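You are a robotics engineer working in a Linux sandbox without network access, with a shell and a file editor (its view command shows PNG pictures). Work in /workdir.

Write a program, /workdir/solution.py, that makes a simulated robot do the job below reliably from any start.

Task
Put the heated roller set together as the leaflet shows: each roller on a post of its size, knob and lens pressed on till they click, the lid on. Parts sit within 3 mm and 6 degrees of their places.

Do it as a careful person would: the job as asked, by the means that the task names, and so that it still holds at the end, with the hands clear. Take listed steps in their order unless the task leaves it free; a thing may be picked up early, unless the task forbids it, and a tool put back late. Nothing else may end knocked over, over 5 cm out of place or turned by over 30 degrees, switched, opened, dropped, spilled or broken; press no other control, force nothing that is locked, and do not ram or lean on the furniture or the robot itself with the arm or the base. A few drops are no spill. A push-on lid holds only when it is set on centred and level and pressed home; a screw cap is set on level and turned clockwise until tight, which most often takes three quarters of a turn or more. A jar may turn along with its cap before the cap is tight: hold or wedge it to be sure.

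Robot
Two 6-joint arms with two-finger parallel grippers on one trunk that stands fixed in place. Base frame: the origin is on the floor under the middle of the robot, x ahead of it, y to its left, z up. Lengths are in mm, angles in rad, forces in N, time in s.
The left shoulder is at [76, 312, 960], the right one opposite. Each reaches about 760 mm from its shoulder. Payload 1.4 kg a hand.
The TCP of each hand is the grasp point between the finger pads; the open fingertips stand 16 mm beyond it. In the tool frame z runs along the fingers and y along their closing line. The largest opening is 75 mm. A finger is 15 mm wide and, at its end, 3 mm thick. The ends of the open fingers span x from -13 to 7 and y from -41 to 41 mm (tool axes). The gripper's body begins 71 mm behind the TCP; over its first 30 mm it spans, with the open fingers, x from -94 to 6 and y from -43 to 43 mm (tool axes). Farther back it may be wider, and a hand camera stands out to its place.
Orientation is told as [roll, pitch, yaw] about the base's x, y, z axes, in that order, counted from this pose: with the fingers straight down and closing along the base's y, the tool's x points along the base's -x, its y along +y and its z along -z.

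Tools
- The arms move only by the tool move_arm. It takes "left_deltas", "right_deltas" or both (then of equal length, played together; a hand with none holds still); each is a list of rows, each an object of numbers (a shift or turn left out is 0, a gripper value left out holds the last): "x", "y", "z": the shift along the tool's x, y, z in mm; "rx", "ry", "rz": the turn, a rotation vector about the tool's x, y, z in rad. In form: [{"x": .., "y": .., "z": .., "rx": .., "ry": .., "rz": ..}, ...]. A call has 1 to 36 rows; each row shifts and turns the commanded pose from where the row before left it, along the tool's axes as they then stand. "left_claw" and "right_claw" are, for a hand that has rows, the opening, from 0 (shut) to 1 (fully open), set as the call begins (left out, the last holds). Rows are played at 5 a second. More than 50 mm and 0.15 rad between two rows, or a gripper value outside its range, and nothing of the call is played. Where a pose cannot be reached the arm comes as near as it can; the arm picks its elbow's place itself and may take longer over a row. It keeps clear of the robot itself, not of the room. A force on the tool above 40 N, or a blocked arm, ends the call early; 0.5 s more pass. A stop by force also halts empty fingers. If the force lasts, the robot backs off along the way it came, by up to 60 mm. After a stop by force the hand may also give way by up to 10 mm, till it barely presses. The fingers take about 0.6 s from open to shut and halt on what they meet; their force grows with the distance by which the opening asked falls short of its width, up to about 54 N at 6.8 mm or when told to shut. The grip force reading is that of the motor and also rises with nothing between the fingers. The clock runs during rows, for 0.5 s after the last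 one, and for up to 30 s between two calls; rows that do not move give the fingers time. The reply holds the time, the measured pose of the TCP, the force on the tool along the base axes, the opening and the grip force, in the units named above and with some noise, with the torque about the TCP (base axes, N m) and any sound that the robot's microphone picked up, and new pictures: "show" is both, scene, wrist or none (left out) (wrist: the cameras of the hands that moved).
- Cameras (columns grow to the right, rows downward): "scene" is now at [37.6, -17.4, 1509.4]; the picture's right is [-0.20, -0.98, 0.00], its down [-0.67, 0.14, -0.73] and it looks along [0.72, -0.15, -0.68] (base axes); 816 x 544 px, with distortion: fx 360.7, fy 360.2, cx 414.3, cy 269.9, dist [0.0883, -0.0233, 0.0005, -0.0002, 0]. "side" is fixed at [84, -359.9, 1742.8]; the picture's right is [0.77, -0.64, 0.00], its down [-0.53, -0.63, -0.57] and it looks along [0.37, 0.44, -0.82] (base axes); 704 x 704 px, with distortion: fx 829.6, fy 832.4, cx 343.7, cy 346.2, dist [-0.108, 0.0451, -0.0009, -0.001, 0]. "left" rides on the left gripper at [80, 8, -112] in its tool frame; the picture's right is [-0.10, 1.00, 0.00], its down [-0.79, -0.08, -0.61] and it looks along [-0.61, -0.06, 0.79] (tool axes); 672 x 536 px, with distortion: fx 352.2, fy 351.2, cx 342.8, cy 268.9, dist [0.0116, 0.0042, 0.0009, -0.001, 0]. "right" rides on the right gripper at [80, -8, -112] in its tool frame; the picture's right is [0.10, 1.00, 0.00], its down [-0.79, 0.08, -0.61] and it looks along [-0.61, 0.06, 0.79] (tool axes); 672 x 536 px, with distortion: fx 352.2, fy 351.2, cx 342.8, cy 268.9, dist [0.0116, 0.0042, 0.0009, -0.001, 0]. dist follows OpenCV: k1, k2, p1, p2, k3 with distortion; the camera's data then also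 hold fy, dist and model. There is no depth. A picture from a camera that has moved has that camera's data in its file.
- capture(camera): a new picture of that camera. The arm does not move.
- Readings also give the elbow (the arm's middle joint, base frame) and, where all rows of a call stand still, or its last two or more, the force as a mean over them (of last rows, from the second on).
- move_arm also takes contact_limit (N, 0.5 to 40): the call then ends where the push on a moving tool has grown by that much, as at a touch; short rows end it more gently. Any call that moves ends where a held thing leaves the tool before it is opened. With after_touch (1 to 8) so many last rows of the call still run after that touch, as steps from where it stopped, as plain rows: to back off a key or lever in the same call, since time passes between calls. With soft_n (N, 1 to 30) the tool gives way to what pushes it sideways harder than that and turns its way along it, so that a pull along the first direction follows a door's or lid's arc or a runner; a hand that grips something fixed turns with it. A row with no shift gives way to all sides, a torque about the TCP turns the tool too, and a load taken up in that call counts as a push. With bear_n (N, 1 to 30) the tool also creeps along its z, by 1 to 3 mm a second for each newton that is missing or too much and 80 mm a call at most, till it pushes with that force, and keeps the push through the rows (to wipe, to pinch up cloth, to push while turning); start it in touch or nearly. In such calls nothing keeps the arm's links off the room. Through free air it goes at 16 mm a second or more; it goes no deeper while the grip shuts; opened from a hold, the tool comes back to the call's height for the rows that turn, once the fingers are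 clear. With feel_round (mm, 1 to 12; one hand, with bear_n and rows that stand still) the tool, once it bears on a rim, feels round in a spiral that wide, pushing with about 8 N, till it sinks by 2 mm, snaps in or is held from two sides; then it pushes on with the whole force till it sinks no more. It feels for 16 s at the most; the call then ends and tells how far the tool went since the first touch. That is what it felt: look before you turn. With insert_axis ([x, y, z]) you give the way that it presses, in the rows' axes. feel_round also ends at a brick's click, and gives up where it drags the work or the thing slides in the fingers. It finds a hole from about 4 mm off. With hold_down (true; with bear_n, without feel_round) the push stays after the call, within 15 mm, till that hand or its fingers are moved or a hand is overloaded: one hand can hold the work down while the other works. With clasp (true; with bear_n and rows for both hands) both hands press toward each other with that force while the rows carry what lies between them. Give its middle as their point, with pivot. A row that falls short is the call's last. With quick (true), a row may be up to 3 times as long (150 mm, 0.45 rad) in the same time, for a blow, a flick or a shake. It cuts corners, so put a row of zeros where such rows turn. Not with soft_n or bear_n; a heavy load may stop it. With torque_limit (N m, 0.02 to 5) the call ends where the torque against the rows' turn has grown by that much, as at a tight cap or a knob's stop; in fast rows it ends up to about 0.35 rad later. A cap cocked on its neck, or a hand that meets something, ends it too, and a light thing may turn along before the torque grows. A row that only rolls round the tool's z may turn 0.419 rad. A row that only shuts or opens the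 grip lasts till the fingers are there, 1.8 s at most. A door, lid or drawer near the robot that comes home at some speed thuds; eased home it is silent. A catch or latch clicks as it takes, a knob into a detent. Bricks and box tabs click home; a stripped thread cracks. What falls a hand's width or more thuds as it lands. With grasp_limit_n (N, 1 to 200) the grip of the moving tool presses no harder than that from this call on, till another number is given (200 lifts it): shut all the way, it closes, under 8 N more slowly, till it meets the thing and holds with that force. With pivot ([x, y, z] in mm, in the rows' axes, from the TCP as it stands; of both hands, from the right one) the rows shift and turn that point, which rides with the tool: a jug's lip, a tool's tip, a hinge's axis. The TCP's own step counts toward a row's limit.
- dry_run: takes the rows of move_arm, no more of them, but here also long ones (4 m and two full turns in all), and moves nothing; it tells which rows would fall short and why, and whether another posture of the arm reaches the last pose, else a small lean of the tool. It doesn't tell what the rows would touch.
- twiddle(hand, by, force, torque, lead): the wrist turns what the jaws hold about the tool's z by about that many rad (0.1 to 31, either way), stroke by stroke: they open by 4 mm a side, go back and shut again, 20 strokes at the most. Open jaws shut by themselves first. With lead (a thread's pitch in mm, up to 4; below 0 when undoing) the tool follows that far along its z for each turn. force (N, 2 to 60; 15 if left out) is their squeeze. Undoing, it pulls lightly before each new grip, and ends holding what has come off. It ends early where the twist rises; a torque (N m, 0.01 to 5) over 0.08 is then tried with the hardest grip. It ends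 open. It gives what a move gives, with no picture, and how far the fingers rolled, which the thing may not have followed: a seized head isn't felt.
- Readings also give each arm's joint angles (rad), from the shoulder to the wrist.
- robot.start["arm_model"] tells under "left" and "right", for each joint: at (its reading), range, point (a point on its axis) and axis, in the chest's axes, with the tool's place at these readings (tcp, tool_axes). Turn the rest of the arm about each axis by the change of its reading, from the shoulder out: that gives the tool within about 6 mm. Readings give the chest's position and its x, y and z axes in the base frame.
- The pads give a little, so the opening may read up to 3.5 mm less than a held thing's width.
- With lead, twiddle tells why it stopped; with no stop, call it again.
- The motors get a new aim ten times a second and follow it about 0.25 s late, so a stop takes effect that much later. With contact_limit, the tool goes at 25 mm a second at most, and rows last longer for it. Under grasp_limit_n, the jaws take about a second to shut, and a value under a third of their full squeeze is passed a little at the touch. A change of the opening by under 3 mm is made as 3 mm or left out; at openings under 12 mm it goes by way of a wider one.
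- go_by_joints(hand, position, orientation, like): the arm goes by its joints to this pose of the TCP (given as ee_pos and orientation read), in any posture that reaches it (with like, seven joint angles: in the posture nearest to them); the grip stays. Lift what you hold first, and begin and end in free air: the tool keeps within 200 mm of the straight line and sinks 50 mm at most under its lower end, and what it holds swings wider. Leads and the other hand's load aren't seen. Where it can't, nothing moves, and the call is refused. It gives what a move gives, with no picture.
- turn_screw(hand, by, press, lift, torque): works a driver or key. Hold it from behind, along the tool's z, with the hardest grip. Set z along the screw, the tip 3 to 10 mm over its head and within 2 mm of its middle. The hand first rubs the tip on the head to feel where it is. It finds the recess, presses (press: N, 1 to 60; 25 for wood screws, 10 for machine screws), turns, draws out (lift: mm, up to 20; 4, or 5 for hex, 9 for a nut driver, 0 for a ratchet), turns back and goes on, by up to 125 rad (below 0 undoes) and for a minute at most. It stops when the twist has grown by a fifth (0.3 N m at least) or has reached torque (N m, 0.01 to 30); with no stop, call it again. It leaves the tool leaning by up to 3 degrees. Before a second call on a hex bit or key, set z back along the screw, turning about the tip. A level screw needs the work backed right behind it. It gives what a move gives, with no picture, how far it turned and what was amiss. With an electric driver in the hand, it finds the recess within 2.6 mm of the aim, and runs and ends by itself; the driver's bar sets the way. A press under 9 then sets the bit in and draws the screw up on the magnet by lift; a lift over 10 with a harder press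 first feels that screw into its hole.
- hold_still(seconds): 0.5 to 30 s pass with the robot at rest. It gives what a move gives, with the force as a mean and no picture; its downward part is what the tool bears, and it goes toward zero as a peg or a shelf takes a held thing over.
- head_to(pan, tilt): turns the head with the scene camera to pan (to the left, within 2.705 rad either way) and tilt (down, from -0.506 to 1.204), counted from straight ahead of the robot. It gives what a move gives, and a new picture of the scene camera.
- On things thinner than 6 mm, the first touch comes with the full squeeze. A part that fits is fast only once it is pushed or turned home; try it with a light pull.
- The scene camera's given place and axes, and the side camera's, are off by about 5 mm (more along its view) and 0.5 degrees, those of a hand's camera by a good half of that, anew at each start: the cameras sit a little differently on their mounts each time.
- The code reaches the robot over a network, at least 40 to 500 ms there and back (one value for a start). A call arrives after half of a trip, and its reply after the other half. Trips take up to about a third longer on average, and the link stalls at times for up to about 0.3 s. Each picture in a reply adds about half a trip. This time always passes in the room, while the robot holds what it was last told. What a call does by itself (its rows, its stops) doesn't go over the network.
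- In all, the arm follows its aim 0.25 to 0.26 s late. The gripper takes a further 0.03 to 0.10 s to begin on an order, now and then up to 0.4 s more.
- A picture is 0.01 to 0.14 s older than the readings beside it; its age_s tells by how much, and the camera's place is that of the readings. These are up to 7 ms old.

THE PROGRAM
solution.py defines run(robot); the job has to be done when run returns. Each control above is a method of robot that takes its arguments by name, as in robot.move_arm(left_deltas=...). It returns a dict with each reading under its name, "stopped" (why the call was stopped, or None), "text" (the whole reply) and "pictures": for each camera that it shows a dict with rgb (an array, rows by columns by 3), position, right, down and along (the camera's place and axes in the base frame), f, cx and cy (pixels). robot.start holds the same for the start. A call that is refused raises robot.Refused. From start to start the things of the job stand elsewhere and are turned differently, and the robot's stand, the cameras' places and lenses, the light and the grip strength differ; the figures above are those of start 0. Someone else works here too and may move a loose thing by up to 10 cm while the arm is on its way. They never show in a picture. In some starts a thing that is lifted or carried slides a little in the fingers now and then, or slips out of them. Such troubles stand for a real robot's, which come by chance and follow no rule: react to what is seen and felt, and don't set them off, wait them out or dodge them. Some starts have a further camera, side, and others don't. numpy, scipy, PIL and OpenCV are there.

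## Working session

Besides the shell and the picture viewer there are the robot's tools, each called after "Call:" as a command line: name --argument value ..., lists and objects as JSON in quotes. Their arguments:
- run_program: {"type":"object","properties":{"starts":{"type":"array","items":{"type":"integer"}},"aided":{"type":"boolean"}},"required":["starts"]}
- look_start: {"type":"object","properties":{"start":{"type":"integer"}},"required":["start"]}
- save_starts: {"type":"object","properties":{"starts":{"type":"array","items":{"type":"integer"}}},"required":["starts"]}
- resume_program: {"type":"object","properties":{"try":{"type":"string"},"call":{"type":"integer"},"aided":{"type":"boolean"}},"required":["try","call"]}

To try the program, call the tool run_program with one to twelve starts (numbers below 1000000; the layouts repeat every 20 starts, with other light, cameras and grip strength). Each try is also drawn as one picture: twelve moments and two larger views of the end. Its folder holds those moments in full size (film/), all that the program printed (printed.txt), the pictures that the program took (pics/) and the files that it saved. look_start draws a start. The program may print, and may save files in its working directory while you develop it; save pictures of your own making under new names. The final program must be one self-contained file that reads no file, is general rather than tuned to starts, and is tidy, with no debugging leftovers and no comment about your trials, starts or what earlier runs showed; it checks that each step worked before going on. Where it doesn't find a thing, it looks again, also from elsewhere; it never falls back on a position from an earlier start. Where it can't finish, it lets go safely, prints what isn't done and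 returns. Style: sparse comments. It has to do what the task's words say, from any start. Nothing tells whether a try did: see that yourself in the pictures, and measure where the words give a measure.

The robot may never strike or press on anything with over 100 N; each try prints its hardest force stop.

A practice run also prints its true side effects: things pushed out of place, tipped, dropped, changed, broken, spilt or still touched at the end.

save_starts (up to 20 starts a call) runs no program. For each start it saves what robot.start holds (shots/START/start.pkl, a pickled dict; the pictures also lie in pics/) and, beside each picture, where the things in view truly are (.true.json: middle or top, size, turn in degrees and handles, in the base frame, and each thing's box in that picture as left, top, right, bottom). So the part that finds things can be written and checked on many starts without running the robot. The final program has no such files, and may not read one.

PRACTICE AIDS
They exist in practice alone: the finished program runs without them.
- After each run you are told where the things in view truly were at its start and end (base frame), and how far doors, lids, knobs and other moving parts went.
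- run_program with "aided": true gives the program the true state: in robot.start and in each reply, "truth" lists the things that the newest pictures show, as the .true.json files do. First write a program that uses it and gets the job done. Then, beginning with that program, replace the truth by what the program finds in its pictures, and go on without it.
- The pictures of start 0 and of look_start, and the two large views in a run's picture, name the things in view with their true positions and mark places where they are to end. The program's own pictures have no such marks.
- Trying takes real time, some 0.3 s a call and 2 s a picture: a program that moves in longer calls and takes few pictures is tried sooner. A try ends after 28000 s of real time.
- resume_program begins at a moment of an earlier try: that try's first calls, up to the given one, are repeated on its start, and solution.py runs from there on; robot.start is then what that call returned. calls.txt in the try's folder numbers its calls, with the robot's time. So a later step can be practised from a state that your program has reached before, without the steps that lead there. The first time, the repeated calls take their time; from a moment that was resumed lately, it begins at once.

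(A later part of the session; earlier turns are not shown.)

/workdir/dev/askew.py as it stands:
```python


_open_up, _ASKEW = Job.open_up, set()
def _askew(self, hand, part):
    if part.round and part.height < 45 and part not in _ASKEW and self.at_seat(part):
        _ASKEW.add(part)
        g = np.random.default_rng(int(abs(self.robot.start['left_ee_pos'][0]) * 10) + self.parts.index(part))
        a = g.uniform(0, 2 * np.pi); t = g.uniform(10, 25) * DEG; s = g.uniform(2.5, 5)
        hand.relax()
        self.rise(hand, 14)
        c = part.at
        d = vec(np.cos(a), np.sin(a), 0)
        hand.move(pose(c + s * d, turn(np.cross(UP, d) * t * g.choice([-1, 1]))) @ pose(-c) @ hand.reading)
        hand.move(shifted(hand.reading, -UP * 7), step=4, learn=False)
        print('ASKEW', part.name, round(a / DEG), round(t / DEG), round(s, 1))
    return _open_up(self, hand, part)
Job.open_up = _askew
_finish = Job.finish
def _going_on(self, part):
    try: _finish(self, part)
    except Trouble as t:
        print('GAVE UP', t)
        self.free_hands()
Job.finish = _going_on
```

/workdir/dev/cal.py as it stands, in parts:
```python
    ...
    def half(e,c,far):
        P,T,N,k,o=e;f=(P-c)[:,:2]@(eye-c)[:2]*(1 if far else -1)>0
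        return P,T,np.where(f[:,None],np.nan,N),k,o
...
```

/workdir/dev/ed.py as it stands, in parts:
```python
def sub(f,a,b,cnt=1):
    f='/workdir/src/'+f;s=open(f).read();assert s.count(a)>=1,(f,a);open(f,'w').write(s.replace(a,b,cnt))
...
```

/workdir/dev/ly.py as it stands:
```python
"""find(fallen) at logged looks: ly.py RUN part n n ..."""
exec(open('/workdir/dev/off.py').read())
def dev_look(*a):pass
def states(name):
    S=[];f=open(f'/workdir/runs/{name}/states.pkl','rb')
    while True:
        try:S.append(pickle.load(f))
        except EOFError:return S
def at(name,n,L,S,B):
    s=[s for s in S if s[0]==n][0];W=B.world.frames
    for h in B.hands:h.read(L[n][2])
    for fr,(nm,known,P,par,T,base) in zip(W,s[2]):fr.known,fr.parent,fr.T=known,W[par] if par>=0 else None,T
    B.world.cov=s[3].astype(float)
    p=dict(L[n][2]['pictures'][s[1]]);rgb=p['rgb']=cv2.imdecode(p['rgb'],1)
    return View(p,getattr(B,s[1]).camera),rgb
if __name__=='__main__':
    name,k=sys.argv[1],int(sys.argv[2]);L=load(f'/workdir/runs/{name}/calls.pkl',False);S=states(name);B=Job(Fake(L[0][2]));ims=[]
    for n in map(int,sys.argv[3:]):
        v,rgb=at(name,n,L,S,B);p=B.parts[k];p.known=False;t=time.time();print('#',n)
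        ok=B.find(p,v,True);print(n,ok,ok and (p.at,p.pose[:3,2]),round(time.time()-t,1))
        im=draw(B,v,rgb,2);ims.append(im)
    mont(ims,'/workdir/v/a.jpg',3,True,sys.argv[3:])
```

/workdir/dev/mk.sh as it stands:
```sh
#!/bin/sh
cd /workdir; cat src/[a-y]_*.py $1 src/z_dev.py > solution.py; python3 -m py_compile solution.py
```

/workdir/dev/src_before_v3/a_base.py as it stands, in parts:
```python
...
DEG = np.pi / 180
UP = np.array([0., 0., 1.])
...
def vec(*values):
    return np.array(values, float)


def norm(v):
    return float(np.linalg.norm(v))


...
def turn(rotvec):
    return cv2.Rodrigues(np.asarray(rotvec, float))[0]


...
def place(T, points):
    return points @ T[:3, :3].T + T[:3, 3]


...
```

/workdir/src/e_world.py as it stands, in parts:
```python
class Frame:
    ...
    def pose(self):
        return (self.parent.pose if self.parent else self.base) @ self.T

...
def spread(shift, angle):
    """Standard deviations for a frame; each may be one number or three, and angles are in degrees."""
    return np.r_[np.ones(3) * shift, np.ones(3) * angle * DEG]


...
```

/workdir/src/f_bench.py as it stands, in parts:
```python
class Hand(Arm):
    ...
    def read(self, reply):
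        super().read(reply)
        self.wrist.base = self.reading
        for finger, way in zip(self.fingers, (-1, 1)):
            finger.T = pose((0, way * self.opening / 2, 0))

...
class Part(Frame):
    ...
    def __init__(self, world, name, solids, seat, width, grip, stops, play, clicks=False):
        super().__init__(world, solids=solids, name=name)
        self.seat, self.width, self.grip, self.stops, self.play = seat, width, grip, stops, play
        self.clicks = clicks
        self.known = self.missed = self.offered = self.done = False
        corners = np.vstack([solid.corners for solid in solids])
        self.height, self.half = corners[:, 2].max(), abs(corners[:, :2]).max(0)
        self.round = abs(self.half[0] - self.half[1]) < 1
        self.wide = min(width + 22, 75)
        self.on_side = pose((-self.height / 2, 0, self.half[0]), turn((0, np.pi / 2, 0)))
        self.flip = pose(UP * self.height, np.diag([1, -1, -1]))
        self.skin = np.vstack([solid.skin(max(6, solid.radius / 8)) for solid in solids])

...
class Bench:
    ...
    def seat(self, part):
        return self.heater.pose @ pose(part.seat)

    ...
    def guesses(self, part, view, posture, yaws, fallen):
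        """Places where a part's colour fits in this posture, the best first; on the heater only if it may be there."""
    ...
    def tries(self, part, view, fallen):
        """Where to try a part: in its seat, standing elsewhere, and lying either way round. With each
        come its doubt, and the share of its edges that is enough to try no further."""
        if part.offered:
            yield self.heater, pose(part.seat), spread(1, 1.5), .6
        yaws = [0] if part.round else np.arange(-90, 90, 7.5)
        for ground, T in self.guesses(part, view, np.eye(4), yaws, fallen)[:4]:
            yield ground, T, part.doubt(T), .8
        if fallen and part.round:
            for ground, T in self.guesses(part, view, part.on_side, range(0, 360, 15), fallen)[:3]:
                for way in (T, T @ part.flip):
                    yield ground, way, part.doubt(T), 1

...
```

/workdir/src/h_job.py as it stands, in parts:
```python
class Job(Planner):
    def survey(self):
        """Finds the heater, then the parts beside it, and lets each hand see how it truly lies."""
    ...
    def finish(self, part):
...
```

```bash
cd /workdir; grep -n -B6 -A3 STOPPED runs/037_start101/log.txt | cut -c1-200; cat dev/crop.py
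```

```text
150-    align [-1.  -0.7 -4. ] None
151-    look #204 l [-1.2  9.6 -6.8 -1.8 -1.4 -0.3] [ 1.8 -2.7 -0.6] hea:27/1.0 lar:33/1.0 med:53/0.9 sma:12/1.0 sma:56/1.0 pin:17/1.0 len:22/0.9 lid:42/0.9
152-    align [ 0.1  1.  -0.1] None
153-    press 5 [ 0.7 -0.2  3.9] False [-0.1  0.3  1.9]
154-    press 17 [ 1.  -0.2 17.2] False [-1.6  0.7 -1.2]
155-    press 20 [ 0.1  0.3 21.4] False [-4.4 -1.3 -2.6]
156:   #210 STOPPED stopped in row 4 (left hand): the force on the tool passed its limit at 40 N (the readings are from after the stop); the commanded pose is now the mea
157-   #210 heard thud
158-    press 20 [-1.4 -0.7 20.1] False [-41.9  -8.  -33.9]
159-    look #213 l [-0.9  8.7 -6.3 -1.4 -1.5  0. ] [ 1.8 -2.8  0.1] hea:20/1.0 sma:9/1.0 len:3/0.0 lid:60/0.9
"""crop.py RUN part n n ...: raw crops round a part at logged looks, with the model's edges"""
exec(open('/workdir/dev/ly.py').read().split("if __name__")[0])
name,k=sys.argv[1],int(sys.argv[2]);L=load(f'/workdir/runs/{name}/calls.pkl',False);S=states(name);B=Job(Fake(L[0][2]));ims=[]
for n in map(int,sys.argv[3:]):
    v,rgb=at(name,n,L,S,B);p=B.parts[k];im=draw(B,v,rgb,4)
    c=(v.project(place(p.pose,UP*6))*4).astype(int);r=190
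    im=np.pad(im,((r,r),(r,r),(0,0)));ims.append(im[c[1]:c[1]+2*r,c[0]:c[0]+2*r].copy())
    print(n,place(inv(B.seat(p)),p.at),p.pose[:2,2]*57)
mont(ims,'/workdir/v/a.jpg',5,True,sys.argv[3:])
```

```bash
cd /workdir; python3 dev/crop.py 037_start101 8 297 299 301 304 308 310 312 316 320 322; sed -n 125,175p runs/037_start101/log.txt | cut -c1-170; cat dev/prs.py
```

```text
297 [ 3.   3.3 13.7] [  4.3 -11.6]
299 [ 8.  12.9 12.8] [-56.  -10.4]
301 [ 7.9 13.  12.8] [-55.9 -10.9]
304 [ 6.2 16.9 12.7] [-42.4 -38.1]
308 [-0.6 13.8 18. ] [0. 0.]
310 [ 8.6  8.9 12.7] [-55.3  13.9]
312 [-7.6 10.5 13. ] [56.4  8.2]
316 [ 6.4 16.6 12.8] [-43.8 -36.5]
320 [-0.9 13.9  0.1] [0. 0.]
322 [-0.9 13.9  0.1] [0. 0.]
    opening 12.3
    look #163 r [-18.7  14.5  -6.5  -1.8  -6.9  -2.4] [ 3.4  2.4 -1.4] sma:6/1.0 pin:15/1.0 len:27/0.6 kno:60/1.0 lid:102/0.8
    look #165 r [-18.6  17.4  -5.2  -1.3  -7.   -2.8] [ 3.2  3.  -0.2] hea:21/0.8 med:6/0.8 sma:7/1.0 len:27/0.6 lid:100/0.8
    down [ 1.7  0.2 -1.3] [-0.7  0. ] [-1.2 -0.6  3.4]
    look #171 r [-17.1  18.7  -5.8  -1.5  -6.8  -3.1] [ 4.1  4.3 -0.3] hea:13/0.8 med:10/0.9 sma:12/0.9 sma:29/0.9 pin:9/1.0 len:39/0.9 lid:125/0.8
plan lens left 4.5 [ 20.  -31.9  -7.1] False
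    look #174 l [-1.9 18.1 -1.2 -2.3 -1.5 -0.4] [-0.5  1.7  0.5] sma:7/1.0 sma:12/1.0 pin:21/0.9 len:39/0.9 kno:32/1.0 lid:20/0.9
    look #176 l [-2.1 18.1 -1.1 -2.5 -1.5 -0.3] [-0.6  1.7  0.6] pin:20/0.7 len:41/1.0 kno:21/1.0 lid:20/1.0
    align [-0.  -0.3  1.3] None
    grasp miss [ 0.5 -0.3  1.7]
    opening 12.3
    look #179 l [-2.3 16.5 -0.9 -2.4 -1.6 -0.2] [-0.8  0.1  0.9] pin:21/1.0 len:24/0.8 kno:29/1.0 lid:6/0.8
    look #181 l [-1.1 14.4 -3.  -1.7 -1.7 -0.5] [ 0.1 -1.6 -1.2] hea:39/1.0 lar:25/1.0 lar:2/1.0 med:46/0.9 sma:15/0.9 sma:71/1.0 pin:17/0.9 len:25/0.7 lid:47/0.6
    look #184 l [-0.8 15.7 -2.8 -1.9 -1.5 -0.8] [ 0.1 -0.4 -1. ] hea:31/0.9 med:35/1.0 sma:10/0.9 sma:50/1.0 pin:18/0.9 len:26/0.7 lid:36/0.9
    align [-0.5  0.3 -0.3] None
    dipped [ 1.3  0.  -6.9]
    down [1.1 0.7 0.5] [-0.2 -0.1] [0.2 0.6 5.9]
ASKEW lens 39 20 4.3
    look #196 l [-1.6 12.  -6.1 -1.9 -1.  -0.4] [ 1.3 -0.4 -1.6] hea:28/0.9 lar:63/1.0 lar:5/0.6 med:43/1.0 med:11/1.0 sma:15/1.0 sma:51/1.0 pin:16/1.0 len:23/1.0 lid:39/
    seated? [-0.3  0.3  4.4] [-16.1 -12.5] 47.2 (np.int64(23), np.float64(0.9565217391304348))
    seated? [ 1.1 -3.  -0. ] [0. 0.] -1.7 (np.int64(19), np.float64(0.8421052631578947))
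    seated? [ 1.1 -3.  -0. ] [0. 0.] -1.7 (np.int64(19), np.float64(0.8421052631578947))
plan press left 20.0 -7.840754647641015
    look #198 l [-2.   9.9 -7.9 -1.8 -1.5 -0.3] [ 0.9 -2.4 -1.4] hea:24/1.0 lar:55/1.0 med:73/0.9 med:3/1.0 sma:18/0.9 sma:74/1.0 pin:19/0.9 len:20/0.8 lid:49/0.9
    look #201 l [-0.8  8.5 -6.8 -1.5 -1.4 -0.3] [ 2.1 -3.7 -0.6] hea:26/1.0 lar:24/1.0 med:47/1.0 sma:10/1.0 sma:55/1.0 pin:17/1.0 len:20/0.8 lid:43/0.9
    align [-1.  -0.7 -4. ] None
    look #204 l [-1.2  9.6 -6.8 -1.8 -1.4 -0.3] [ 1.8 -2.7 -0.6] hea:27/1.0 lar:33/1.0 med:53/0.9 sma:12/1.0 sma:56/1.0 pin:17/1.0 len:22/0.9 lid:42/0.9
    align [ 0.1  1.  -0.1] None
    press 5 [ 0.7 -0.2  3.9] False [-0.1  0.3  1.9]
    press 17 [ 1.  -0.2 17.2] False [-1.6  0.7 -1.2]
    press 20 [ 0.1  0.3 21.4] False [-4.4 -1.3 -2.6]
   #210 STOPPED stopped in row 4 (left hand): the force on the tool passed its limit at 40 N (the readings are from after the stop); the commanded pose is now the mea
   #210 heard thud
    press 20 [-1.4 -0.7 20.1] False [-41.9  -8.  -33.9]
    look #213 l [-0.9  8.7 -6.3 -1.4 -1.5  0. ] [ 1.8 -2.8  0.1] hea:20/1.0 sma:9/1.0 len:3/0.0 lid:60/0.9
Trying again: the lens has not clicked.
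    look #215 l [-1.6  7.4 -6.9 -1.2 -1.7 -0. ] [ 1.  -3.5 -1. ] hea:24/1.0 lar:66/0.9 lar:37/0.9 med:59/0.9 med:40/0.9 sma:42/1.0 sma:18/0.9 len:20/0.7 lid:118/0.9
plan lens left 4.6 [28.   4.9 -7.5] False
     notice lens [0. 0. 0.] True
    look #217 l [-1.2  9.4 -7.8 -1.2 -1.5 -0.2] [ 1.8 -2.9 -1.9] hea:28/1.0 lar:69/0.7 lar:24/1.0 med:22/0.9 sma:2/1.0 len:38/0.1
    postures 3 2 1 25
plan lens left 18.4 [ 120.    -1.2 -110.2] (array([481.7, 173.1, 759.9]), -110)
    look #219 l [ 0.   9.5 -7.9 -1.6 -1.2 -0.2] [ 1.9 -3.3 -1.4] hea:39/1.0 lar:66/0.8 lar:19/0.9 med:34/1.0 len:38/0.8
    postures 30 5 6 30
    look #221 l [-1.3  8.6 -8.4 -1.3 -1.3  0. ] [ 0.7 -4.2 -1.9] hea:26/0.8 lar:84/0.8 lar:15/1.0 med:36/1.0 len:41/0.9
    align [ 0.7 -1.2  0.2] 0.7
    grasp miss [0.7 0.1 1.1]
    opening 12.2
    look #224 l [-1.8  8.4 -8.2 -1.3 -1.3  0. ] [ 0.4 -4.4 -1.8] hea:19/0.6 lar:79/0.8 lar:12/1.0 med:24/1.0 len:26/0.6
    look #227 l [ 6.9  0.2 -9.3 -1.3  0.4  0.7] [-1.4 -1.9 -0. ] len:29/0.4 kno:23/1.0 lid:47/0.8
    down [-0.3  7.5  5.9] [-18.6 -53.9] [1.7 0.4 6. ]
import glob,re,sys
rows=[]
for f in sorted(glob.glob('runs/02[6-9]_start*/log.txt')+glob.glob('runs/0[34]*_start*/log.txt')):
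    if len(sys.argv)>1 and f[5:8]<sys.argv[1]:continue
    t=open(f).read();name=''
    for blk in re.split(r'\nplan ',t)[1:]:
        if not blk.startswith('press'):name=blk[:4];continue
        ps=re.findall(r'press (\d+) \[(.*?)\] (\w+) \[(.*?)\]',blk)
        if len(ps)<2:continue
        v=lambda s:[float(x) for x in s.split()]
        n=len(ps) if ps[-1][2]=='True' else 9
        rows.append((name,n,float(blk.split()[2]),v(ps[0][3]),v(ps[1][3]),v(ps[-1][3]),f[5:16]))
import numpy as np
for name in ('lens','knob'):
    for n in range(2,10):
        R=[r for r in rows if r[0]==name and r[1]==n]
        if R:
            a=np.array([r[3]+r[4]+[r[2]] for r in R]);print(name,n,len(R),a.mean(0).round(1),a.std(0).round(1))
for r in rows:
    if r[0]=='lens' and r[1]>=3:print(*r)
```

View /workdir/v/a.jpg

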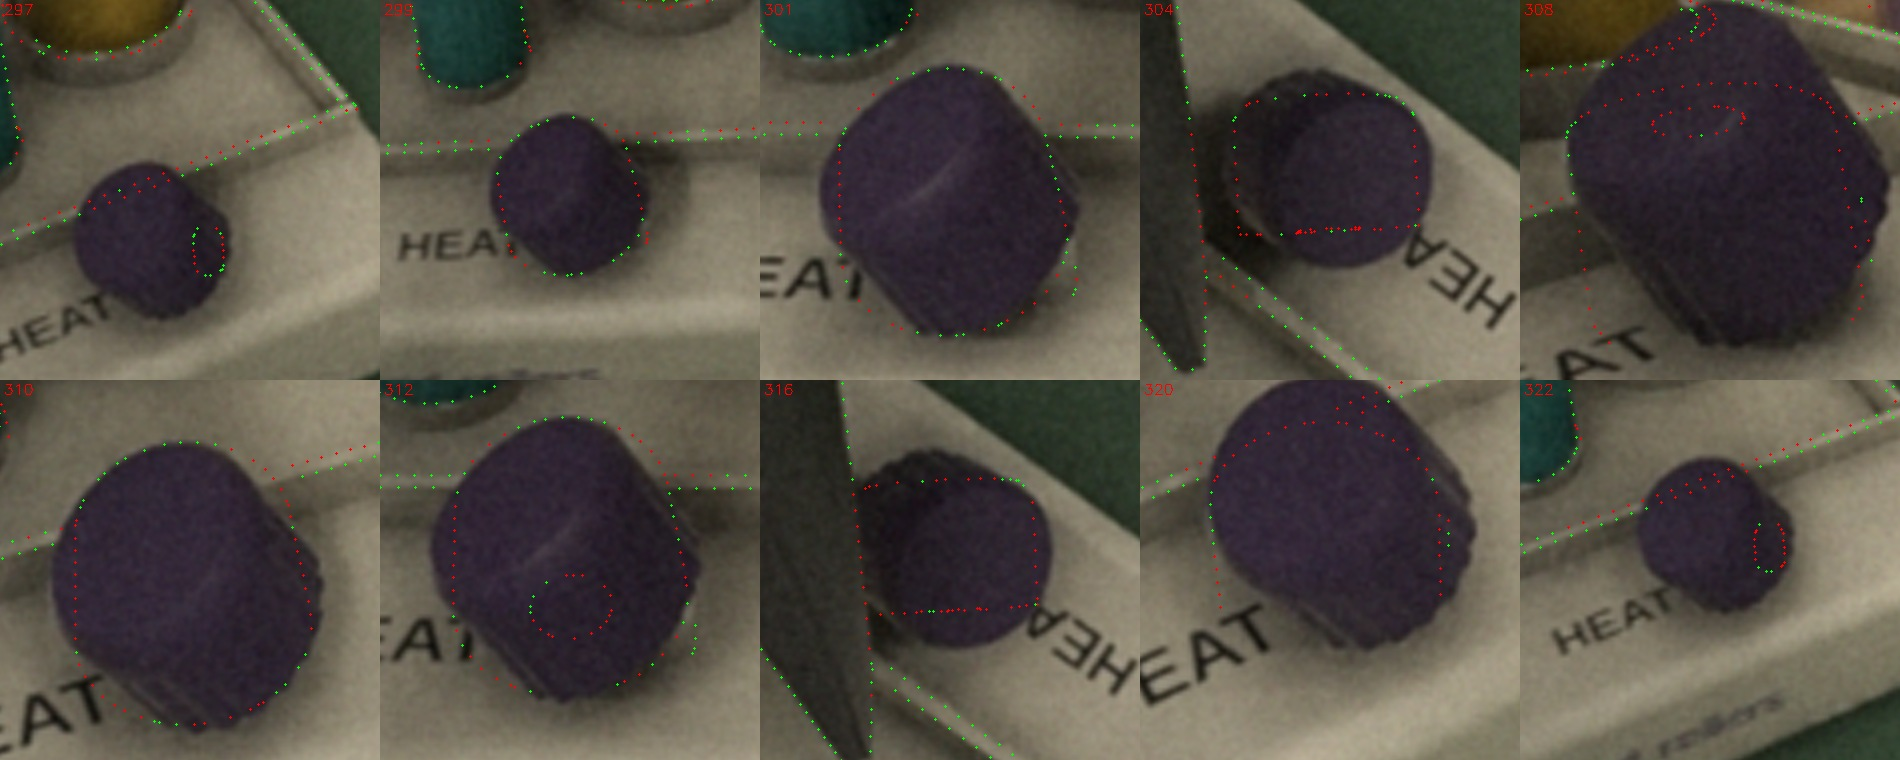

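```bash
cd /workdir; cat dev/ly.py; cat src/e_world.py; sed -n 1,107p src/a_base.py | grep -n "def \|^[A-Z]" ; grep -n -A6 "def stance\|def lies\|def spread" src/a_base.py
```

```text
"""find(fallen) at logged looks: ly.py RUN part n n ..."""
exec(open('/workdir/dev/off.py').read())
def dev_look(*a):pass
def states(name):
    S=[];f=open(f'/workdir/runs/{name}/states.pkl','rb')
    while True:
        try:S.append(pickle.load(f))
        except EOFError:return S
def at(name,n,L,S,B):
    s=[s for s in S if s[0]==n][0];W=B.world.frames
    for h in B.hands:h.read(L[n][2])
    for fr,(nm,known,P,par,T,base) in zip(W,s[2]):fr.known,fr.parent,fr.T=known,W[par] if par>=0 else None,T
    B.world.cov=s[3].astype(float)
    p=dict(L[n][2]['pictures'][s[1]]);rgb=p['rgb']=cv2.imdecode(p['rgb'],1)
    return View(p,getattr(B,s[1]).camera),rgb
if __name__=='__main__':
    name,k=sys.argv[1],int(sys.argv[2]);L=load(f'/workdir/runs/{name}/calls.pkl',False);S=states(name);B=Job(Fake(L[0][2]));ims=[]
    for n in map(int,sys.argv[3:]):
        v,rgb=at(name,n,L,S,B);p=B.parts[k];p.known=False;t=time.time();print('#',n)
        ok=B.find(p,v,True);print(n,ok,ok and (p.at,p.pose[:3,2]),round(time.time()-t,1))
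        im=draw(B,v,rgb,2);ims.append(im)
    mont(ims,'/workdir/v/a.jpg',3,True,sys.argv[3:])
class Frame:
    """A pose T on a parent frame, or on a base that the robot reports; with solids it is a thing."""

    def __init__(self, world, parent=None, T=np.eye(4), doubt=0., solids=(), name=''):
        self.parent, self.T, self.solids, self.name = parent, T, solids, name
        self.base = np.eye(4)
        self.known = True
        self.casts = []
        self.slot = slice(len(world.cov), len(world.cov) + 6)
        world.frames.append(self)
        world.cov = np.pad(world.cov, (0, 6))
        world.loosen(self, doubt)

    @property
    def pose(self):
        return (self.parent.pose if self.parent else self.base) @ self.T

    @property
    def at(self):
        return self.pose[:3, 3]


def spread(shift, angle):
    """Standard deviations for a frame; each may be one number or three, and angles are in degrees."""
    return np.r_[np.ones(3) * shift, np.ones(3) * angle * DEG]


class World:
    """Keeps all frames in one Kalman filter and fits them to the outlines in pictures."""

    def __init__(self):
        self.frames, self.cov = [], np.zeros((0, 0))
        self.seen = {}

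    def things(self):
        return [frame for frame in self.frames if frame.solids and frame.known]

    def loosen(self, frame, doubt):
        self.cov[frame.slot, frame.slot] += np.eye(6) * np.square(doubt)

    def drag(self, frame, shift):
        """Takes in that a frame has made some share of this shift."""
        own = np.r_[shift @ frame.pose[:3, :3], 0, 0, 0]
        frame.T = frame.T @ pose(own[:3] / 2)
        self.cov[frame.slot, frame.slot] += np.outer(own, own) / 4

    def put(self, frame, parent, T, doubt):
        frame.parent, frame.T, frame.known = parent, T, True
        self.cov[frame.slot] = self.cov[:, frame.slot] = 0
        self.loosen(frame, doubt)

    def relative(self, frame, other):
        """How the filter's state moves a frame against another, in the first one's axes."""
        A = np.zeros((6, len(self.cov)))
        back = inv(frame.pose)
        for link, sign in ((frame, 1), (other, -1)):
            while link:
                A[:, link.slot] += sign * adjoint(back @ link.pose)
                link = link.parent
        return A

    def doubt(self, frame, other):
        A = self.relative(frame, other)
        return np.sqrt(np.maximum(np.diag(A @ self.cov @ A.T), 0))

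    def attach(self, frame, parent):
        F = np.eye(len(self.cov))
        F[frame.slot] = self.relative(frame, parent)
        self.cov = F @ self.cov @ F.T
        frame.parent, frame.T = parent, inv(parent.pose if parent else np.eye(4)) @ frame.pose

    def tell(self, frame, parent, T, doubt):
        """Takes in that a frame lies about at T on another."""
        error = inv(parent.pose @ T) @ frame.pose
        A = self.relative(frame, parent)
        gain = self.cov @ A.T @ np.linalg.inv(A @ self.cov @ A.T + np.diag(np.square(doubt)))
        self.step([each.T for each in self.frames], -gain @ numbers(error))
        self.cov = self.cov - gain @ A @ self.cov

    def follow(self, frame, source, A):
        """Moves a frame by A times the six numbers of another."""
        change = A @ numbers(source.T)
        frame.T = frame.T @ pose(change[:3], turn(change[3:]))
        self.cov[frame.slot] += A @ self.cov[source.slot]
        self.cov[:, frame.slot] += self.cov[:, source.slot] @ A.T

    def step(self, poses, change):
        for frame, T in zip(self.frames, poses):
            frame.T = T @ pose(change[frame.slot][:3], turn(change[frame.slot][3:]))

    def save(self):
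        return [(frame.parent, frame.T, frame.known) for frame in self.frames], self.cov.copy()

    def restore(self, saved):
        for frame, state in zip(self.frames, saved[0]):
            frame.parent, frame.T, frame.known = state
        self.cov = saved[1].copy()

    def gradients(self, view, edges, things):
        """How far each edge moves across itself, in pixels, when its thing moves in its own axes."""
        camera = view.camera.pose
        local = place(inv(camera), edges.points)
        across = edges.normals * view.focal / local[:, 2:]
        pull = np.c_[across, -(across * local[:, :2]).sum(1) / local[:, 2]] @ camera[:3, :3].T
        T = np.array([thing.pose for thing in things])[edges.owner]
        return np.hstack([np.einsum('ni,nij->nj', v, T[:, :3, :3])
                          for v in (pull, np.cross(edges.points - T[:, :3, 3], pull))])

    def fit(self, view, skip=()):
        """Draws the frames towards the picture, first by colour from afar and then by all edges."""
        things = [thing for thing in self.things() if thing not in skip]
        poses, change = [frame.T for frame in self.frames], np.zeros(len(self.cov))
        floor = np.diag(spread(.25, .2) ** 2)
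        cov = self.cov
        for limit in (22, 13, 8, 5, 3, 2):
            edges = Edges(view, things, skip, 7 if limit > 3 else 4)
            if not len(edges.points):
                break
            links = [self.relative(thing, view.camera) for thing in things]
            J = self.gradients(view, edges, things)
            prior = np.array([A @ self.cov @ A.T for A in links])[edges.owner]
            reach = np.minimum(2 + 3.5 * np.sqrt(np.einsum('ni,nij,nj->n', J, prior, J)), limit)
            if limit > 5 and reach.max() < limit * .7:
                continue
            offset, score = view.seek(edges, reach)
            score *= (score > .1) * (~np.isin(edges.colours, FAINT) | (reach < 5.5))
            A = np.vstack([links[k] for k in np.unique(edges.owner)])
            first = change
            for _ in range(4):
                H, pull = np.zeros((len(A), len(A))), np.zeros(len(A))
                for n, k in enumerate(np.unique(edges.owner)):
                    these, rows = edges.owner == k, slice(6 * n, 6 * n + 6)
                    miss = offset[these] - J[these] @ (links[k] @ (change - first))
                    weight = score[these] / (1 + (4 * miss / reach[these]) ** 2) / (reach[these] / 3) ** 2
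                    own = J[these].T @ (J[these] * weight[:, None])
                    cap = np.linalg.inv(np.eye(6) + own @ floor)
                    H[rows, rows], pull[rows] = cap @ own, cap @ (J[these].T @ (weight * miss))
                gain = self.cov @ A.T @ np.linalg.inv(np.eye(len(A)) + H @ A @ self.cov @ A.T)
                change = gain @ (pull + H @ A @ change)
            self.step(poses, change)
            cov = self.cov - gain @ H @ A @ self.cov
        self.cov = (cov + cov.T) / 2
        self.seen = self.match(view, things, skip)

    def match(self, view, things, others):
        """For each thing: how many of its telling edges are in view, and the share that is found in place."""
        edges = Edges(view, things, others).telling()
        if not len(edges.points):
            return {}
        offset, score = view.seek(edges, np.full(len(edges.points), 2.5))
        found = (score > .1) & (abs(offset) < np.maximum(1.2, .5 * edges.scale))
        return {things[k]: ((edges.owner == k).sum(), found[edges.owner == k].mean()) for k in np.unique(edges.owner)}

    def tally(self, things):
        """How many edges of these things the last picture should show, and the share of them that it did."""
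        count, share = np.reshape([self.seen.get(thing, (0, 0)) for thing in things], (-1, 2)).T
        return count.sum(), count @ share / max(count.sum(), 1)

    def missing(self):
        return [thing for thing, (count, share) in self.seen.items() if count >= 14 and share < .3]


10:DEG = np.pi / 180
11:UP = np.array([0., 0., 1.])
18:def vec(*values):
22:def norm(v):
26:def unit(v):
30:def ramp(x, zero, one):
34:def turn(rotvec):
38:def rotvec(R):
42:def pose(t=(0, 0, 0), R=np.eye(3)):
48:def numbers(T):
52:def upright(t, yaw=0.):
56:def inv(T):
60:def place(T, points):
64:def shifted(T, d):
68:def between(A, B, s):
73:def apart(A, B):
77:def adjoint(T):
85:def heading(T):
89:def stance(T):
94:def lies(T):
98:def half_turn(angle):
103:def tool_axes(lean, azimuth, roll=0.):
89:def stance(T):
90-    """By how many quarter turns a part at T has fallen over."""
91-    return int(T[2, 2] < .5) + int(T[2, 2] < -.5)
92-
93-
94:def lies(T):
95-    return stance(T) == 1
96-
97-
98-def half_turn(angle):
99-    """The angle, brought within a quarter turn of zero by half turns."""
100-    return (angle + np.pi / 2) % np.pi - np.pi / 2
```

```bash
cd /workdir; python3 dev/prs.py 033 | cut -c1-150 | head -40; awk '/ASKEW lens/{f=1} f' runs/037_start103/log.txt | grep -v "^      try" | cut -c1-150 | head -50
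```

```text
lens 2 20 [ 0.1 -0.4  0.5 -2.1 -0.4 -3.4 22.4] [1.7 0.8 1.  2.  1.  1.2 4.8]
lens 3 14 [-0.6 -0.7 -0.3 -4.  -0.7 -3.8 20.6] [1.8 0.7 0.9 1.8 0.9 1.2 1.4]
lens 4 10 [-0.1 -0.  -0.1 -2.7  0.1 -4.1 20.8] [1.7 0.9 1.2 2.3 1.5 1.3 3. ]
lens 5 4 [ 0.4 -0.8  0.3 -1.3 -1.4 -3.4 21. ] [2.1 0.8 0.8 3.7 1.4 1.  1.7]
lens 6 1 [-0.4 -0.4 -1.3 -3.8 -0.4 -5.5 20. ] [0. 0. 0. 0. 0. 0. 0.]
lens 7 1 [ 0.9 -2.8  1.2  0.9 -3.1 -1.8 24. ] [0. 0. 0. 0. 0. 0. 0.]
lens 9 7 [-0.2  0.3 -1.2 -1.9  1.1 -4.7 25.7] [4.6 0.6 3.4 5.7 1.4 3.7 6.7]
knob 2 41 [-0.3 -0.  -0.2 -2.2  0.9 -4.5 27.3] [1.2 1.  0.9 1.3 1.2 1.3 2. ]
knob 3 7 [ 1.  -0.4 -0.6 -1.5  0.3 -4.5 26.9] [0.8 0.7 1.2 0.9 0.9 2.  2.8]
lens 3 24.0 [-2.5, -0.1, 0.1] [-6.1, -0.1, -2.4] [-5.1, -0.8, -2.7] 033_start57
lens 9 20.0 [5.4, -0.5, -3.1] [4.7, -0.6, -6.5] [3.1, 0.1, -11.4] 033_start63
lens 9 28.0 [1.7, 0.5, 0.1] [-0.6, 3.7, -3.4] [-1.9, 1.1, -7.4] 033_start63
lens 3 20.0 [0.3, -1.6, -0.2] [-2.9, -1.3, -3.9] [-1.6, -2.4, -4.8] 033_start64
lens 3 20.0 [-2.7, -0.8, -1.5] [-6.1, -1.3, -4.6] [-4.2, -1.9, -5.2] 034_start66
lens 3 20.0 [1.1, -0.6, -1.5] [-2.3, -1.3, -6.1] [0.1, -1.8, -6.9] 034_start67
lens 7 24.0 [0.9, -2.8, 1.2] [0.9, -3.1, -1.8] [7.8, -6.2, -8.8] 034_start68
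lens 4 20.0 [-0.1, 0.2, -0.7] [-3.5, 1.0, -5.2] [-0.2, 0.7, -6.0] 034_start69
lens 3 20.0 [0.6, -1.9, -0.7] [-3.0, -2.2, -4.7] [-0.5, -2.4, -5.4] 034_start70
lens 3 20.0 [0.6, -0.7, -0.0] [-2.9, -0.6, -3.5] [-0.4, -0.4, -4.2] 034_start71
lens 5 20.0 [-0.5, -0.0, 0.1] [-4.1, -0.9, -3.9] [-1.5, 1.5, -5.2] 034_start73
lens 5 20.0 [-2.6, -2.1, -0.9] [-5.9, -3.7, -4.8] [-3.4, -0.9, -6.3] 034_start74
lens 5 24.0 [2.8, -0.3, 0.7] [2.6, -0.1, -2.3] [7.6, 3.6, -11.1] 034_start75
lens 3 24.0 [-1.3, -0.7, 0.6] [-4.8, -1.1, -1.7] [-3.2, -2.3, -2.4] 034_start77
lens 4 20.0 [0.8, 0.2, -0.4] [-2.3, 0.5, -4.7] [0.5, 1.1, -5.2] 035_start78
lens 9 20.0 [2.5, -0.1, 0.7] [2.2, 0.4, -2.9] [4.8, -4.1, -4.2] 035_start80
lens 9 28.0 [2.9, -0.2, 2.0] [1.8, -0.1, -1.9] [2.5, -4.0, -3.5] 035_start80
lens 5 20.0 [2.0, -0.6, 1.4] [2.1, -0.7, -2.7] [4.3, 2.3, -7.4] 035_start81
lens 3 20.0 [-0.4, -1.3, 0.4] [-3.6, -1.5, -3.9] [-2.7, -2.3, -4.9] 035_start82
lens 3 20.0 [-5.5, -0.5, -2.1] [-8.7, -0.3, -5.7] [-7.2, -0.6, -6.5] 035_start84
lens 3 20.0 [1.0, -0.6, 1.1] [-2.6, -1.0, -1.7] [-0.5, -0.9, -2.3] 035_start86
lens 3 20.0 [0.4, -0.0, 0.6] [-3.1, 0.4, -3.7] [-0.2, 0.4, -4.9] 035_start87
lens 4 28.0 [2.5, 0.1, 2.6] [1.6, 0.6, -2.3] [9.2, 0.4, -14.7] 035_start89
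lens 9 24.0 [-4.7, 1.3, -1.9] [-6.7, 2.1, -3.9] [-10.8, -1.0, -6.6] 036_start88
lens 9 40.0 [-9.0, 1.0, -8.4] [-13.4, 1.3, -12.9] [-14.2, -2.7, -13.9] 036_start88
lens 3 20.0 [0.8, -1.9, 0.1] [-2.5, -1.3, -3.7] [0.1, -2.8, -4.7] 036_start90
lens 4 20.0 [-2.6, 0.5, -1.7] [-5.5, 0.9, -5.1] [-3.8, 1.4, -5.8] 036_start91
lens 4 16.0 [1.6, -1.0, -0.8] [-1.6, -1.5, -5.7] [1.2, 3.8, -7.0] 036_start92
lens 6 20.0 [-0.4, -0.4, -1.3] [-3.8, -0.4, -5.5] [-1.9, -1.9, -6.8] 036_start94
lens 4 24.0 [0.3, -0.8, 1.7] [0.5, -1.9, -1.5] [-4.0, 2.6, -4.1] 036_start95
lens 3 20.0 [0.2, -0.3, -0.2] [-3.6, -0.4, -3.8] [-2.6, 1.2, -4.6] 036_start96
ASKEW lens 240 15 4.1
    look #210 l [-5.4 -0.4 -3.9 -3.  -2.9  2.3] [ 0.3 -0.5  0.3] hea:26/0.7 lar:94/1.0 lar:4/0.2 med:16/0.9 med:39/1.0 sma:64/1.0 sma:7/1.0 pin:18/0.9
    seated? [ 0.6  4.8 -0. ] [0. 0.] -0.2 (np.int64(20), np.float64(0.7))
    seated? [ 0.6  4.8 -0. ] [0. 0.] -0.2 (np.int64(20), np.float64(0.7))
plan lens left 5.6 [20.  -6.  -6.6] False
    look #212 l [-4.9 -1.9 -1.7 -3.2 -2.9  2.9] [-0.4 -2.2 -0.1] hea:22/0.7 lar:92/0.9 lar:46/1.0 med:38/1.0 sma:70/1.0 sma:12/1.0 pin:18/0.8 len:23/0
    look #214 l [-5.  -1.9 -1.8 -3.2 -2.9  3. ] [-0.5 -2.1 -0.2] hea:23/0.7 lar:94/0.9 lar:18/0.9 med:27/1.0 sma:51/1.0 sma:8/1.0 pin:18/0.9 len:24/0.
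    align [ 0.5 -2.3  2. ] None
    grasp miss [-0.5  0.2 -2.2]
    opening 19.3
Trying again: the lens is not in the grip.
    look #221 l [-4.5  2.  -1.4 -3.  -3.   2.9] [-0.2  0.1  0.3] hea:14/0.6 lar:66/1.0 lar:38/0.9 med:40/0.9 med:60/0.8 sma:7/1.0 sma:24/1.0 pin:8/1.0
    seated? [ 0.7  5.  -0.1] [0. 0.] -0.2 (np.int64(16), np.float64(0.625))
    seated? [ 0.7  5.  -0.1] [0. 0.] -0.2 (np.int64(16), np.float64(0.625))
plan lens left 5.9 [28.  -5.9 -6.5] False
    look #223 l [-3.9 -1.4 -2.2 -3.  -3.   3.1] [ 0.4 -1.8 -0.6] hea:21/0.7 lar:98/0.9 lar:19/0.8 med:10/0.9 med:36/1.0 sma:53/1.0 sma:16/1.0 pin:16/0
    look #225 l [-4.6 -1.9 -2.5 -2.9 -3.   3. ] [-0.2 -2.2 -0.9] hea:24/0.7 lar:46/0.6 lar:23/0.9 med:38/1.0 sma:54/1.0 sma:16/0.9 pin:16/0.9 len:23/0
    align [ 2.  -0.9  1.3] None
    grasp miss [-0.5  0.2 -0.4]
    opening 18.6
Trying again: the lens is not in the grip.
    look #232 l [-4.   2.2 -1.2 -2.9 -3.   2.9] [0.3 0.3 0.4] hea:15/0.8 lar:67/0.9 lar:37/0.8 med:40/0.9 med:59/0.9 sma:4/1.0 sma:18/0.9 pin:7/1.0 le
    look #234 l [-4.1  2.3 -1.2 -3.  -3.   3. ] [0.3 0.5 0.4] hea:24/0.6 lar:67/1.0 lar:38/0.8 med:40/0.9 med:59/0.9 sma:5/1.0 sma:17/0.9 pin:8/1.0 li
    look #236 l [-4.2 -0.2 -1.7 -1.5 -4.4  2.7] [-0.7  1.3 -0.1] hea:17/0.8 lar:67/0.9 lar:41/0.9 med:12/0.9 med:42/0.9 sma:59/0.8 sma:3/1.0 pin:28/0.
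    look #238 l [-5.   3.  -2.3 -3.6 -1.2  3.5] [-1.2 -1.6 -0.2] hea:16/0.7 lar:68/0.9 lar:45/0.9 med:42/0.9 med:57/1.0 sma:54/1.0 sma:32/0.9 pin:5/0.
    look #240 l [-5.1  2.3 -2.4 -2.8 -3.   3.1] [-0.6  0.3 -1. ] hea:17/0.8 lar:65/0.9 lar:36/0.8 med:39/0.9 med:60/0.8 sma:20/1.0 sma:24/0.7 pin:13/0
    seated? [-4.7  0.4  6.8] [56.1 10. ] 10.1 (np.int64(11), np.float64(0.7272727272727273))
    seated? [-4.7  0.4  6.8] [56.1 10. ] 10.1 (np.int64(11), np.float64(0.7272727272727273))
plan lens left 20.4 [ 120.    10.  -102.5] (array([484.8, 214.1, 755. ]), -102)
    look #242 l [-5.4 -0.8 -3.4 -2.2 -3.8  2.7] [-0.9  0.9 -1. ] hea:29/0.9 lar:49/1.0 lar:1/0.0 med:7/1.0 med:58/0.8 sma:58/0.8 sma:12/0.8 pin:17/0.9
Trying again: something is in the way of the lens.
    look #244 l [-5.2  0.5 -1.4 -3.1 -3.   3.3] [-0.6 -1.2  0.1] hea:16/0.8 lar:68/0.9 lar:35/0.8 med:41/1.0 med:59/0.9 sma:1/0.0 sma:27/1.0 pin:3/1.0
    seated? [3.7 5.3 0.2] [0. 0.] 0.0 (np.int64(16), np.float64(0.75))
    seated? [3.7 5.3 0.2] [0. 0.] 0.0 (np.int64(16), np.float64(0.75))
plan lens left 6.2 [36.  24.2 -6.5] False
    look #246 l [-5.6 -1.4 -4.4 -1.4 -4.2  2.4] [-1.4  1.5 -1.1] hea:29/0.9 lar:70/0.8 lar:25/1.0 med:3/1.0 med:68/1.0 sma:61/0.8 sma:25/1.0 pin:3/1.0
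    look #248 l [-5.6 -0.8 -4.5 -1.4 -4.3  2.3] [-1.3  2.  -1.1] hea:32/0.7 lar:66/0.8 lar:17/1.0 med:70/1.0 sma:63/0.7 sma:25/1.0 pin:5/0.2 len:21/0.
    align [-2.4  0.5 -1.7] None
    grasp miss [ 0.9  0.2 -0.2]
    opening 12.5
    look #251 l [-6.  -1.6 -4.8 -1.3 -4.2  2.3] [-1.7  1.4 -1.2] hea:35/0.8 lar:36/0.7 lar:22/0.9 med:77/1.0 sma:70/0.7 sma:27/1.0 pin:3/1.0 len:12/1.
    look #253 l [-6.2 -0.6 -3.1 -2.8 -3.1  3.1] [-1.4 -1.9 -1.7] lar:12/0.3 lar:11/1.0 med:8/1.0 sma:22/1.0 sma:7/1.0 pin:18/0.9 len:30/0.5 lid:30/0.9
    down [-1.4  0.5 -0.2] [ 0.2 -0.2] [ 0.7 -0.   3.6]
     notice lens [-10.6   1.8   0.1] False
    look #259 l [-5.5  0.3 -2.7 -2.5 -2.9  3.2] [-0.7 -1.2 -1.4] hea:18/1.0 lar:26/0.5 lar:20/0.9 med:21/0.9 sma:39/1.0 sma:13/1.0 pin:13/0.8 len:41/1
plan lens left 5.0 [36.  -3.7 -6.5] False
    look #261 l [-5.7  2.3 -3.2 -2.6 -3.   3. ] [-1.   0.4 -1.8] hea:13/1.0 lar:24/0.5 lar:17/1.0 med:12/1.0 sma:33/1.0 sma:8/1.0 pin:13/0.9 len:37/1.
    postures 37 38 29 38
    look #263 l [-6.1  2.8 -3.6 -2.9 -3.1  2.9] [-1.2  1.1 -2. ] hea:17/1.0 lar:15/0.3 lar:13/1.0 sma:17/1.0 pin:13/0.8 len:41/1.0 lid:37/0.9
    align [1.4 0.2 1.1] None
```

```bash
cd /workdir; cp -r src /tmp/src_before_lean; cat > /tmp/e7.py <<'E'
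exec(open('dev/ed.py').read())
sub('f_bench.py','''        self.on_side = pose((-self.height / 2, 0, self.half[0]), turn((0, np.pi / 2, 0)))
''','''        self.on_edge, self.on_side = [pose(np.sin(tilt) * vec(-self.height / 2, 0, self.half[0]), turn((0, tilt, 0)))
                                      for tilt in vec(35, 90) * DEG]
''')
sub('f_bench.py','''        """Where to try a part: in its seat, standing elsewhere, and lying either way round. With each
        come its doubt, and the share of its edges that is enough to try no further."""
''','''        """Where to try a part: in its seat, standing elsewhere, leaning on its seat, and lying either way round.
        With each come its doubt, and the share of its edges that is enough to try no further."""
''')
sub('f_bench.py','''        if fallen and part.round:
            for ground, T in self.guesses(part, view, part.on_side''','''        if fallen and part.clicks and part.offered:
            for ground, T in self.guesses(part, view, part.on_edge, range(0, 360, 30), fallen)[:2]:
                if norm(place(ground.pose @ T, 0 * UP) - self.seat(part)[:3, 3]) < 14:
                    yield ground, T, spread(2, 6), .8
        if fallen and part.round:
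            for ground, T in self.guesses(part, view, part.on_side''')
E
python3 /tmp/e7.py; cat dev/off.py | head -30; sed -i 's/p=B.parts\[k\];p.known=False;/p=B.parts[k];p.known=False;p.offered=True;/' dev/ly.py; dev/mk.sh; python3 dev/ly.py 037_start101 8 297 299 301 322 324 304
```

```text
import sys,os,pickle,glob,time
sys.path.insert(0,'/workdir/dev')
from mont import mont
from calls import load
for f in sorted(glob.glob('/workdir/src/[a-y]_*.py')):exec(compile(open(f).read(),f,'exec'))
np.set_printoptions(precision=1,suppress=True,linewidth=200)
class Fake:
    def __init__(s,start):s.start=start
def draw(B,v,rgb,S=2,rot=False):
    im=cv2.resize(rgb[:,:,::-1],None,fx=S,fy=S,interpolation=cv2.INTER_CUBIC)
    sk=B.unseen(v);e=Edges(v,[t for t in B.world.things() if t not in sk],sk)
    if len(e.points):
        o,s=v.seek(e,np.full(len(e.points),2.5))
        for u,oo,ss in zip(e.pixels,o,s):cv2.circle(im,tuple(((u+.5)*S-.5).round().astype(int).tolist()),1,(0,255,0) if ss>.1 and abs(oo)<1.2 else (0,0,255),-1)
    return im
def seen(B):return ' '.join(f'{t.name[:3]}{t.name[-1:]}:{c}/{s:.1f}' for t,(c,s) in B.world.seen.items())
# 297
      try knob [578.  111.8 788. ] False 24.0 0.04
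      try knob [582.4 123.2 787.7] False 20.0 0.74
      try knob [793.4 252.8 752. ] False 0 0.0
      try knob [651.4 255.7 787.7] False 0 0.0
      try knob [716.2 262.8 787.7] False 3.0 0.0
      try knob [577.  119.3 794.5] False 36.0 1.0
297 True (array([577. , 119.3, 794.5]), array([-0. ,  0.5,  0.9])) 1.0
# 299
      try knob [577.3 111.4 787.3] False 21.0 0.17
      try knob [582.3 125.4 787.9] False 23.0 0.6
      try knob [654.8 266.5 787.9] False 0 0.0
      try knob [749.4 319.6 752.2] False 0 0.0
      try knob [576.3 118.4 796. ] False 37.0 0.97
299 True (array([576.3, 118.4, 796. ]), array([-0. ,  0.5,  0.8])) 0.6
# 301
      try knob [577.8 111.2 787.9] False 38.0 0.0
      try knob [581.8 124.5 787.9] False 32.0 0.47
      try knob [720.4 279.9 787.9] False 0 0.0
      try knob [721.2 278.6 787.9] False 0 0.0
      try knob [825.4 341.5 752.2] False 0 0.0
      try knob [576.3 118.3 795.7] False 59.0 0.97
301 True (array([576.3, 118.3, 795.7]), array([-0. ,  0.5,  0.8])) 0.9
# 322
      try knob [578.1 110.8 787.7] False 23.0 0.04
      try knob [583.3 121.5 787.8] False 20.0 0.65
      try knob [799.1 247.8 752.1] False 0 0.0
      try knob [719.3 259.2 787.8] False 3.0 0.0
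      try knob [717.5 260.  787.8] False 2.0 0.0
      try knob [577.4 118.2 794.9] False 36.0 1.0
322 True (array([577.4, 118.2, 794.9]), array([-0. ,  0.5,  0.9])) 1.3
# 324
      try knob [577.7 110.6 787.4] False 20.0 0.18
      try knob [582.5 124.6 787.9] False 21.0 0.74
      try knob [654.5 265.2 787.8] False 0 0.0
      try knob [769.  327.1 752.1] False 0 0.0
      try knob [577.  118.2 795.4] False 37.0 0.92
324 True (array([577. , 118.2, 795.4]), array([-0. ,  0.5,  0.9])) 0.6
# 304
      try knob [578.1 111.  788. ] False 27.0 0.04
      try knob [577.1 124.9 788.2] False 42.0 0.76
      try knob [639.7 280.6 788.1] False 0 0.0
      try knob [645.6 304.9 752.4] False 0 0.0
      try knob [577.3 118.2 794.5] False 49.0 0.94
304 True (array([577.3, 118.2, 794.5]), array([-0. ,  0.5,  0.8])) 1.1
```

```bash
cd /workdir; python3 dev/ly.py 037_start103 7 210 221 232 238 240 244 | grep -v "False 0 0.0"; cat > dev/askew2.py <<'E'
def _only(self):
    self.survey()
    for part in self.parts[7:9]:
        self.finish(part)
Job.assemble = _only
E
cat dev/askew.py dev/askew2.py > /tmp/ask.py; sed -i 's/s = g.uniform(2.5, 5)/s = g.uniform(3.5, 6)/' /tmp/ask.py; dev/mk.sh /tmp/ask.py
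```

```text
# 210
      try lens [577.3 236.8 783.5] False 20.0 0.1
      try lens [578.2 241.7 784. ] False 20.0 0.7
      try lens [580.6 235.4 788.3] False 27.0 0.81
210 True (array([580.6, 235.4, 788.3]), array([-0.4,  0.5,  0.8])) 0.5
# 221
      try lens [577.  236.6 783.3] False 14.0 0.14
      try lens [578.1 242.4 783.5] False 16.0 0.62
      try lens [576.4 234.5 788.6] False 19.0 0.95
221 True (array([576.4, 234.5, 788.6]), array([-0. ,  0.7,  0.7])) 0.5
# 232
      try lens [576.9 238.3 783. ] False 14.0 0.07
      try lens [580.8 242.5 783.6] False 16.0 0.81
232 True (array([580.8, 242.5, 783.6]), array([0., 0., 1.])) 0.3
# 238
      try lens [577.4 237.6 783.6] False 13.0 0.08
      try lens [580.5 242.2 783.9] False 15.0 0.73
      try lens [581.6 237.5 788.4] False 15.0 1.0
238 True (array([581.6, 237.5, 788.4]), array([-0.3,  0.5,  0.8])) 0.4
# 240
      try lens [577.9 237.3 783.9] False 13.0 0.15
      try lens [581.5 242.6 784. ] False 15.0 0.73
      try lens [576.9 236.5 787. ] False 15.0 1.0
240 True (array([576.9, 236.5, 787. ]), array([0.3, 0.5, 0.8])) 0.4
# 244
      try lens [578.1 237.4 784. ] False 14.0 0.07
      try lens [582.  242.6 784.1] False 16.0 0.75
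      try lens [577.2 237.  787.2] False 16.0 1.0
244 True (array([577.2, 237. , 787.2]), array([0.3, 0.5, 0.8])) 0.4
```

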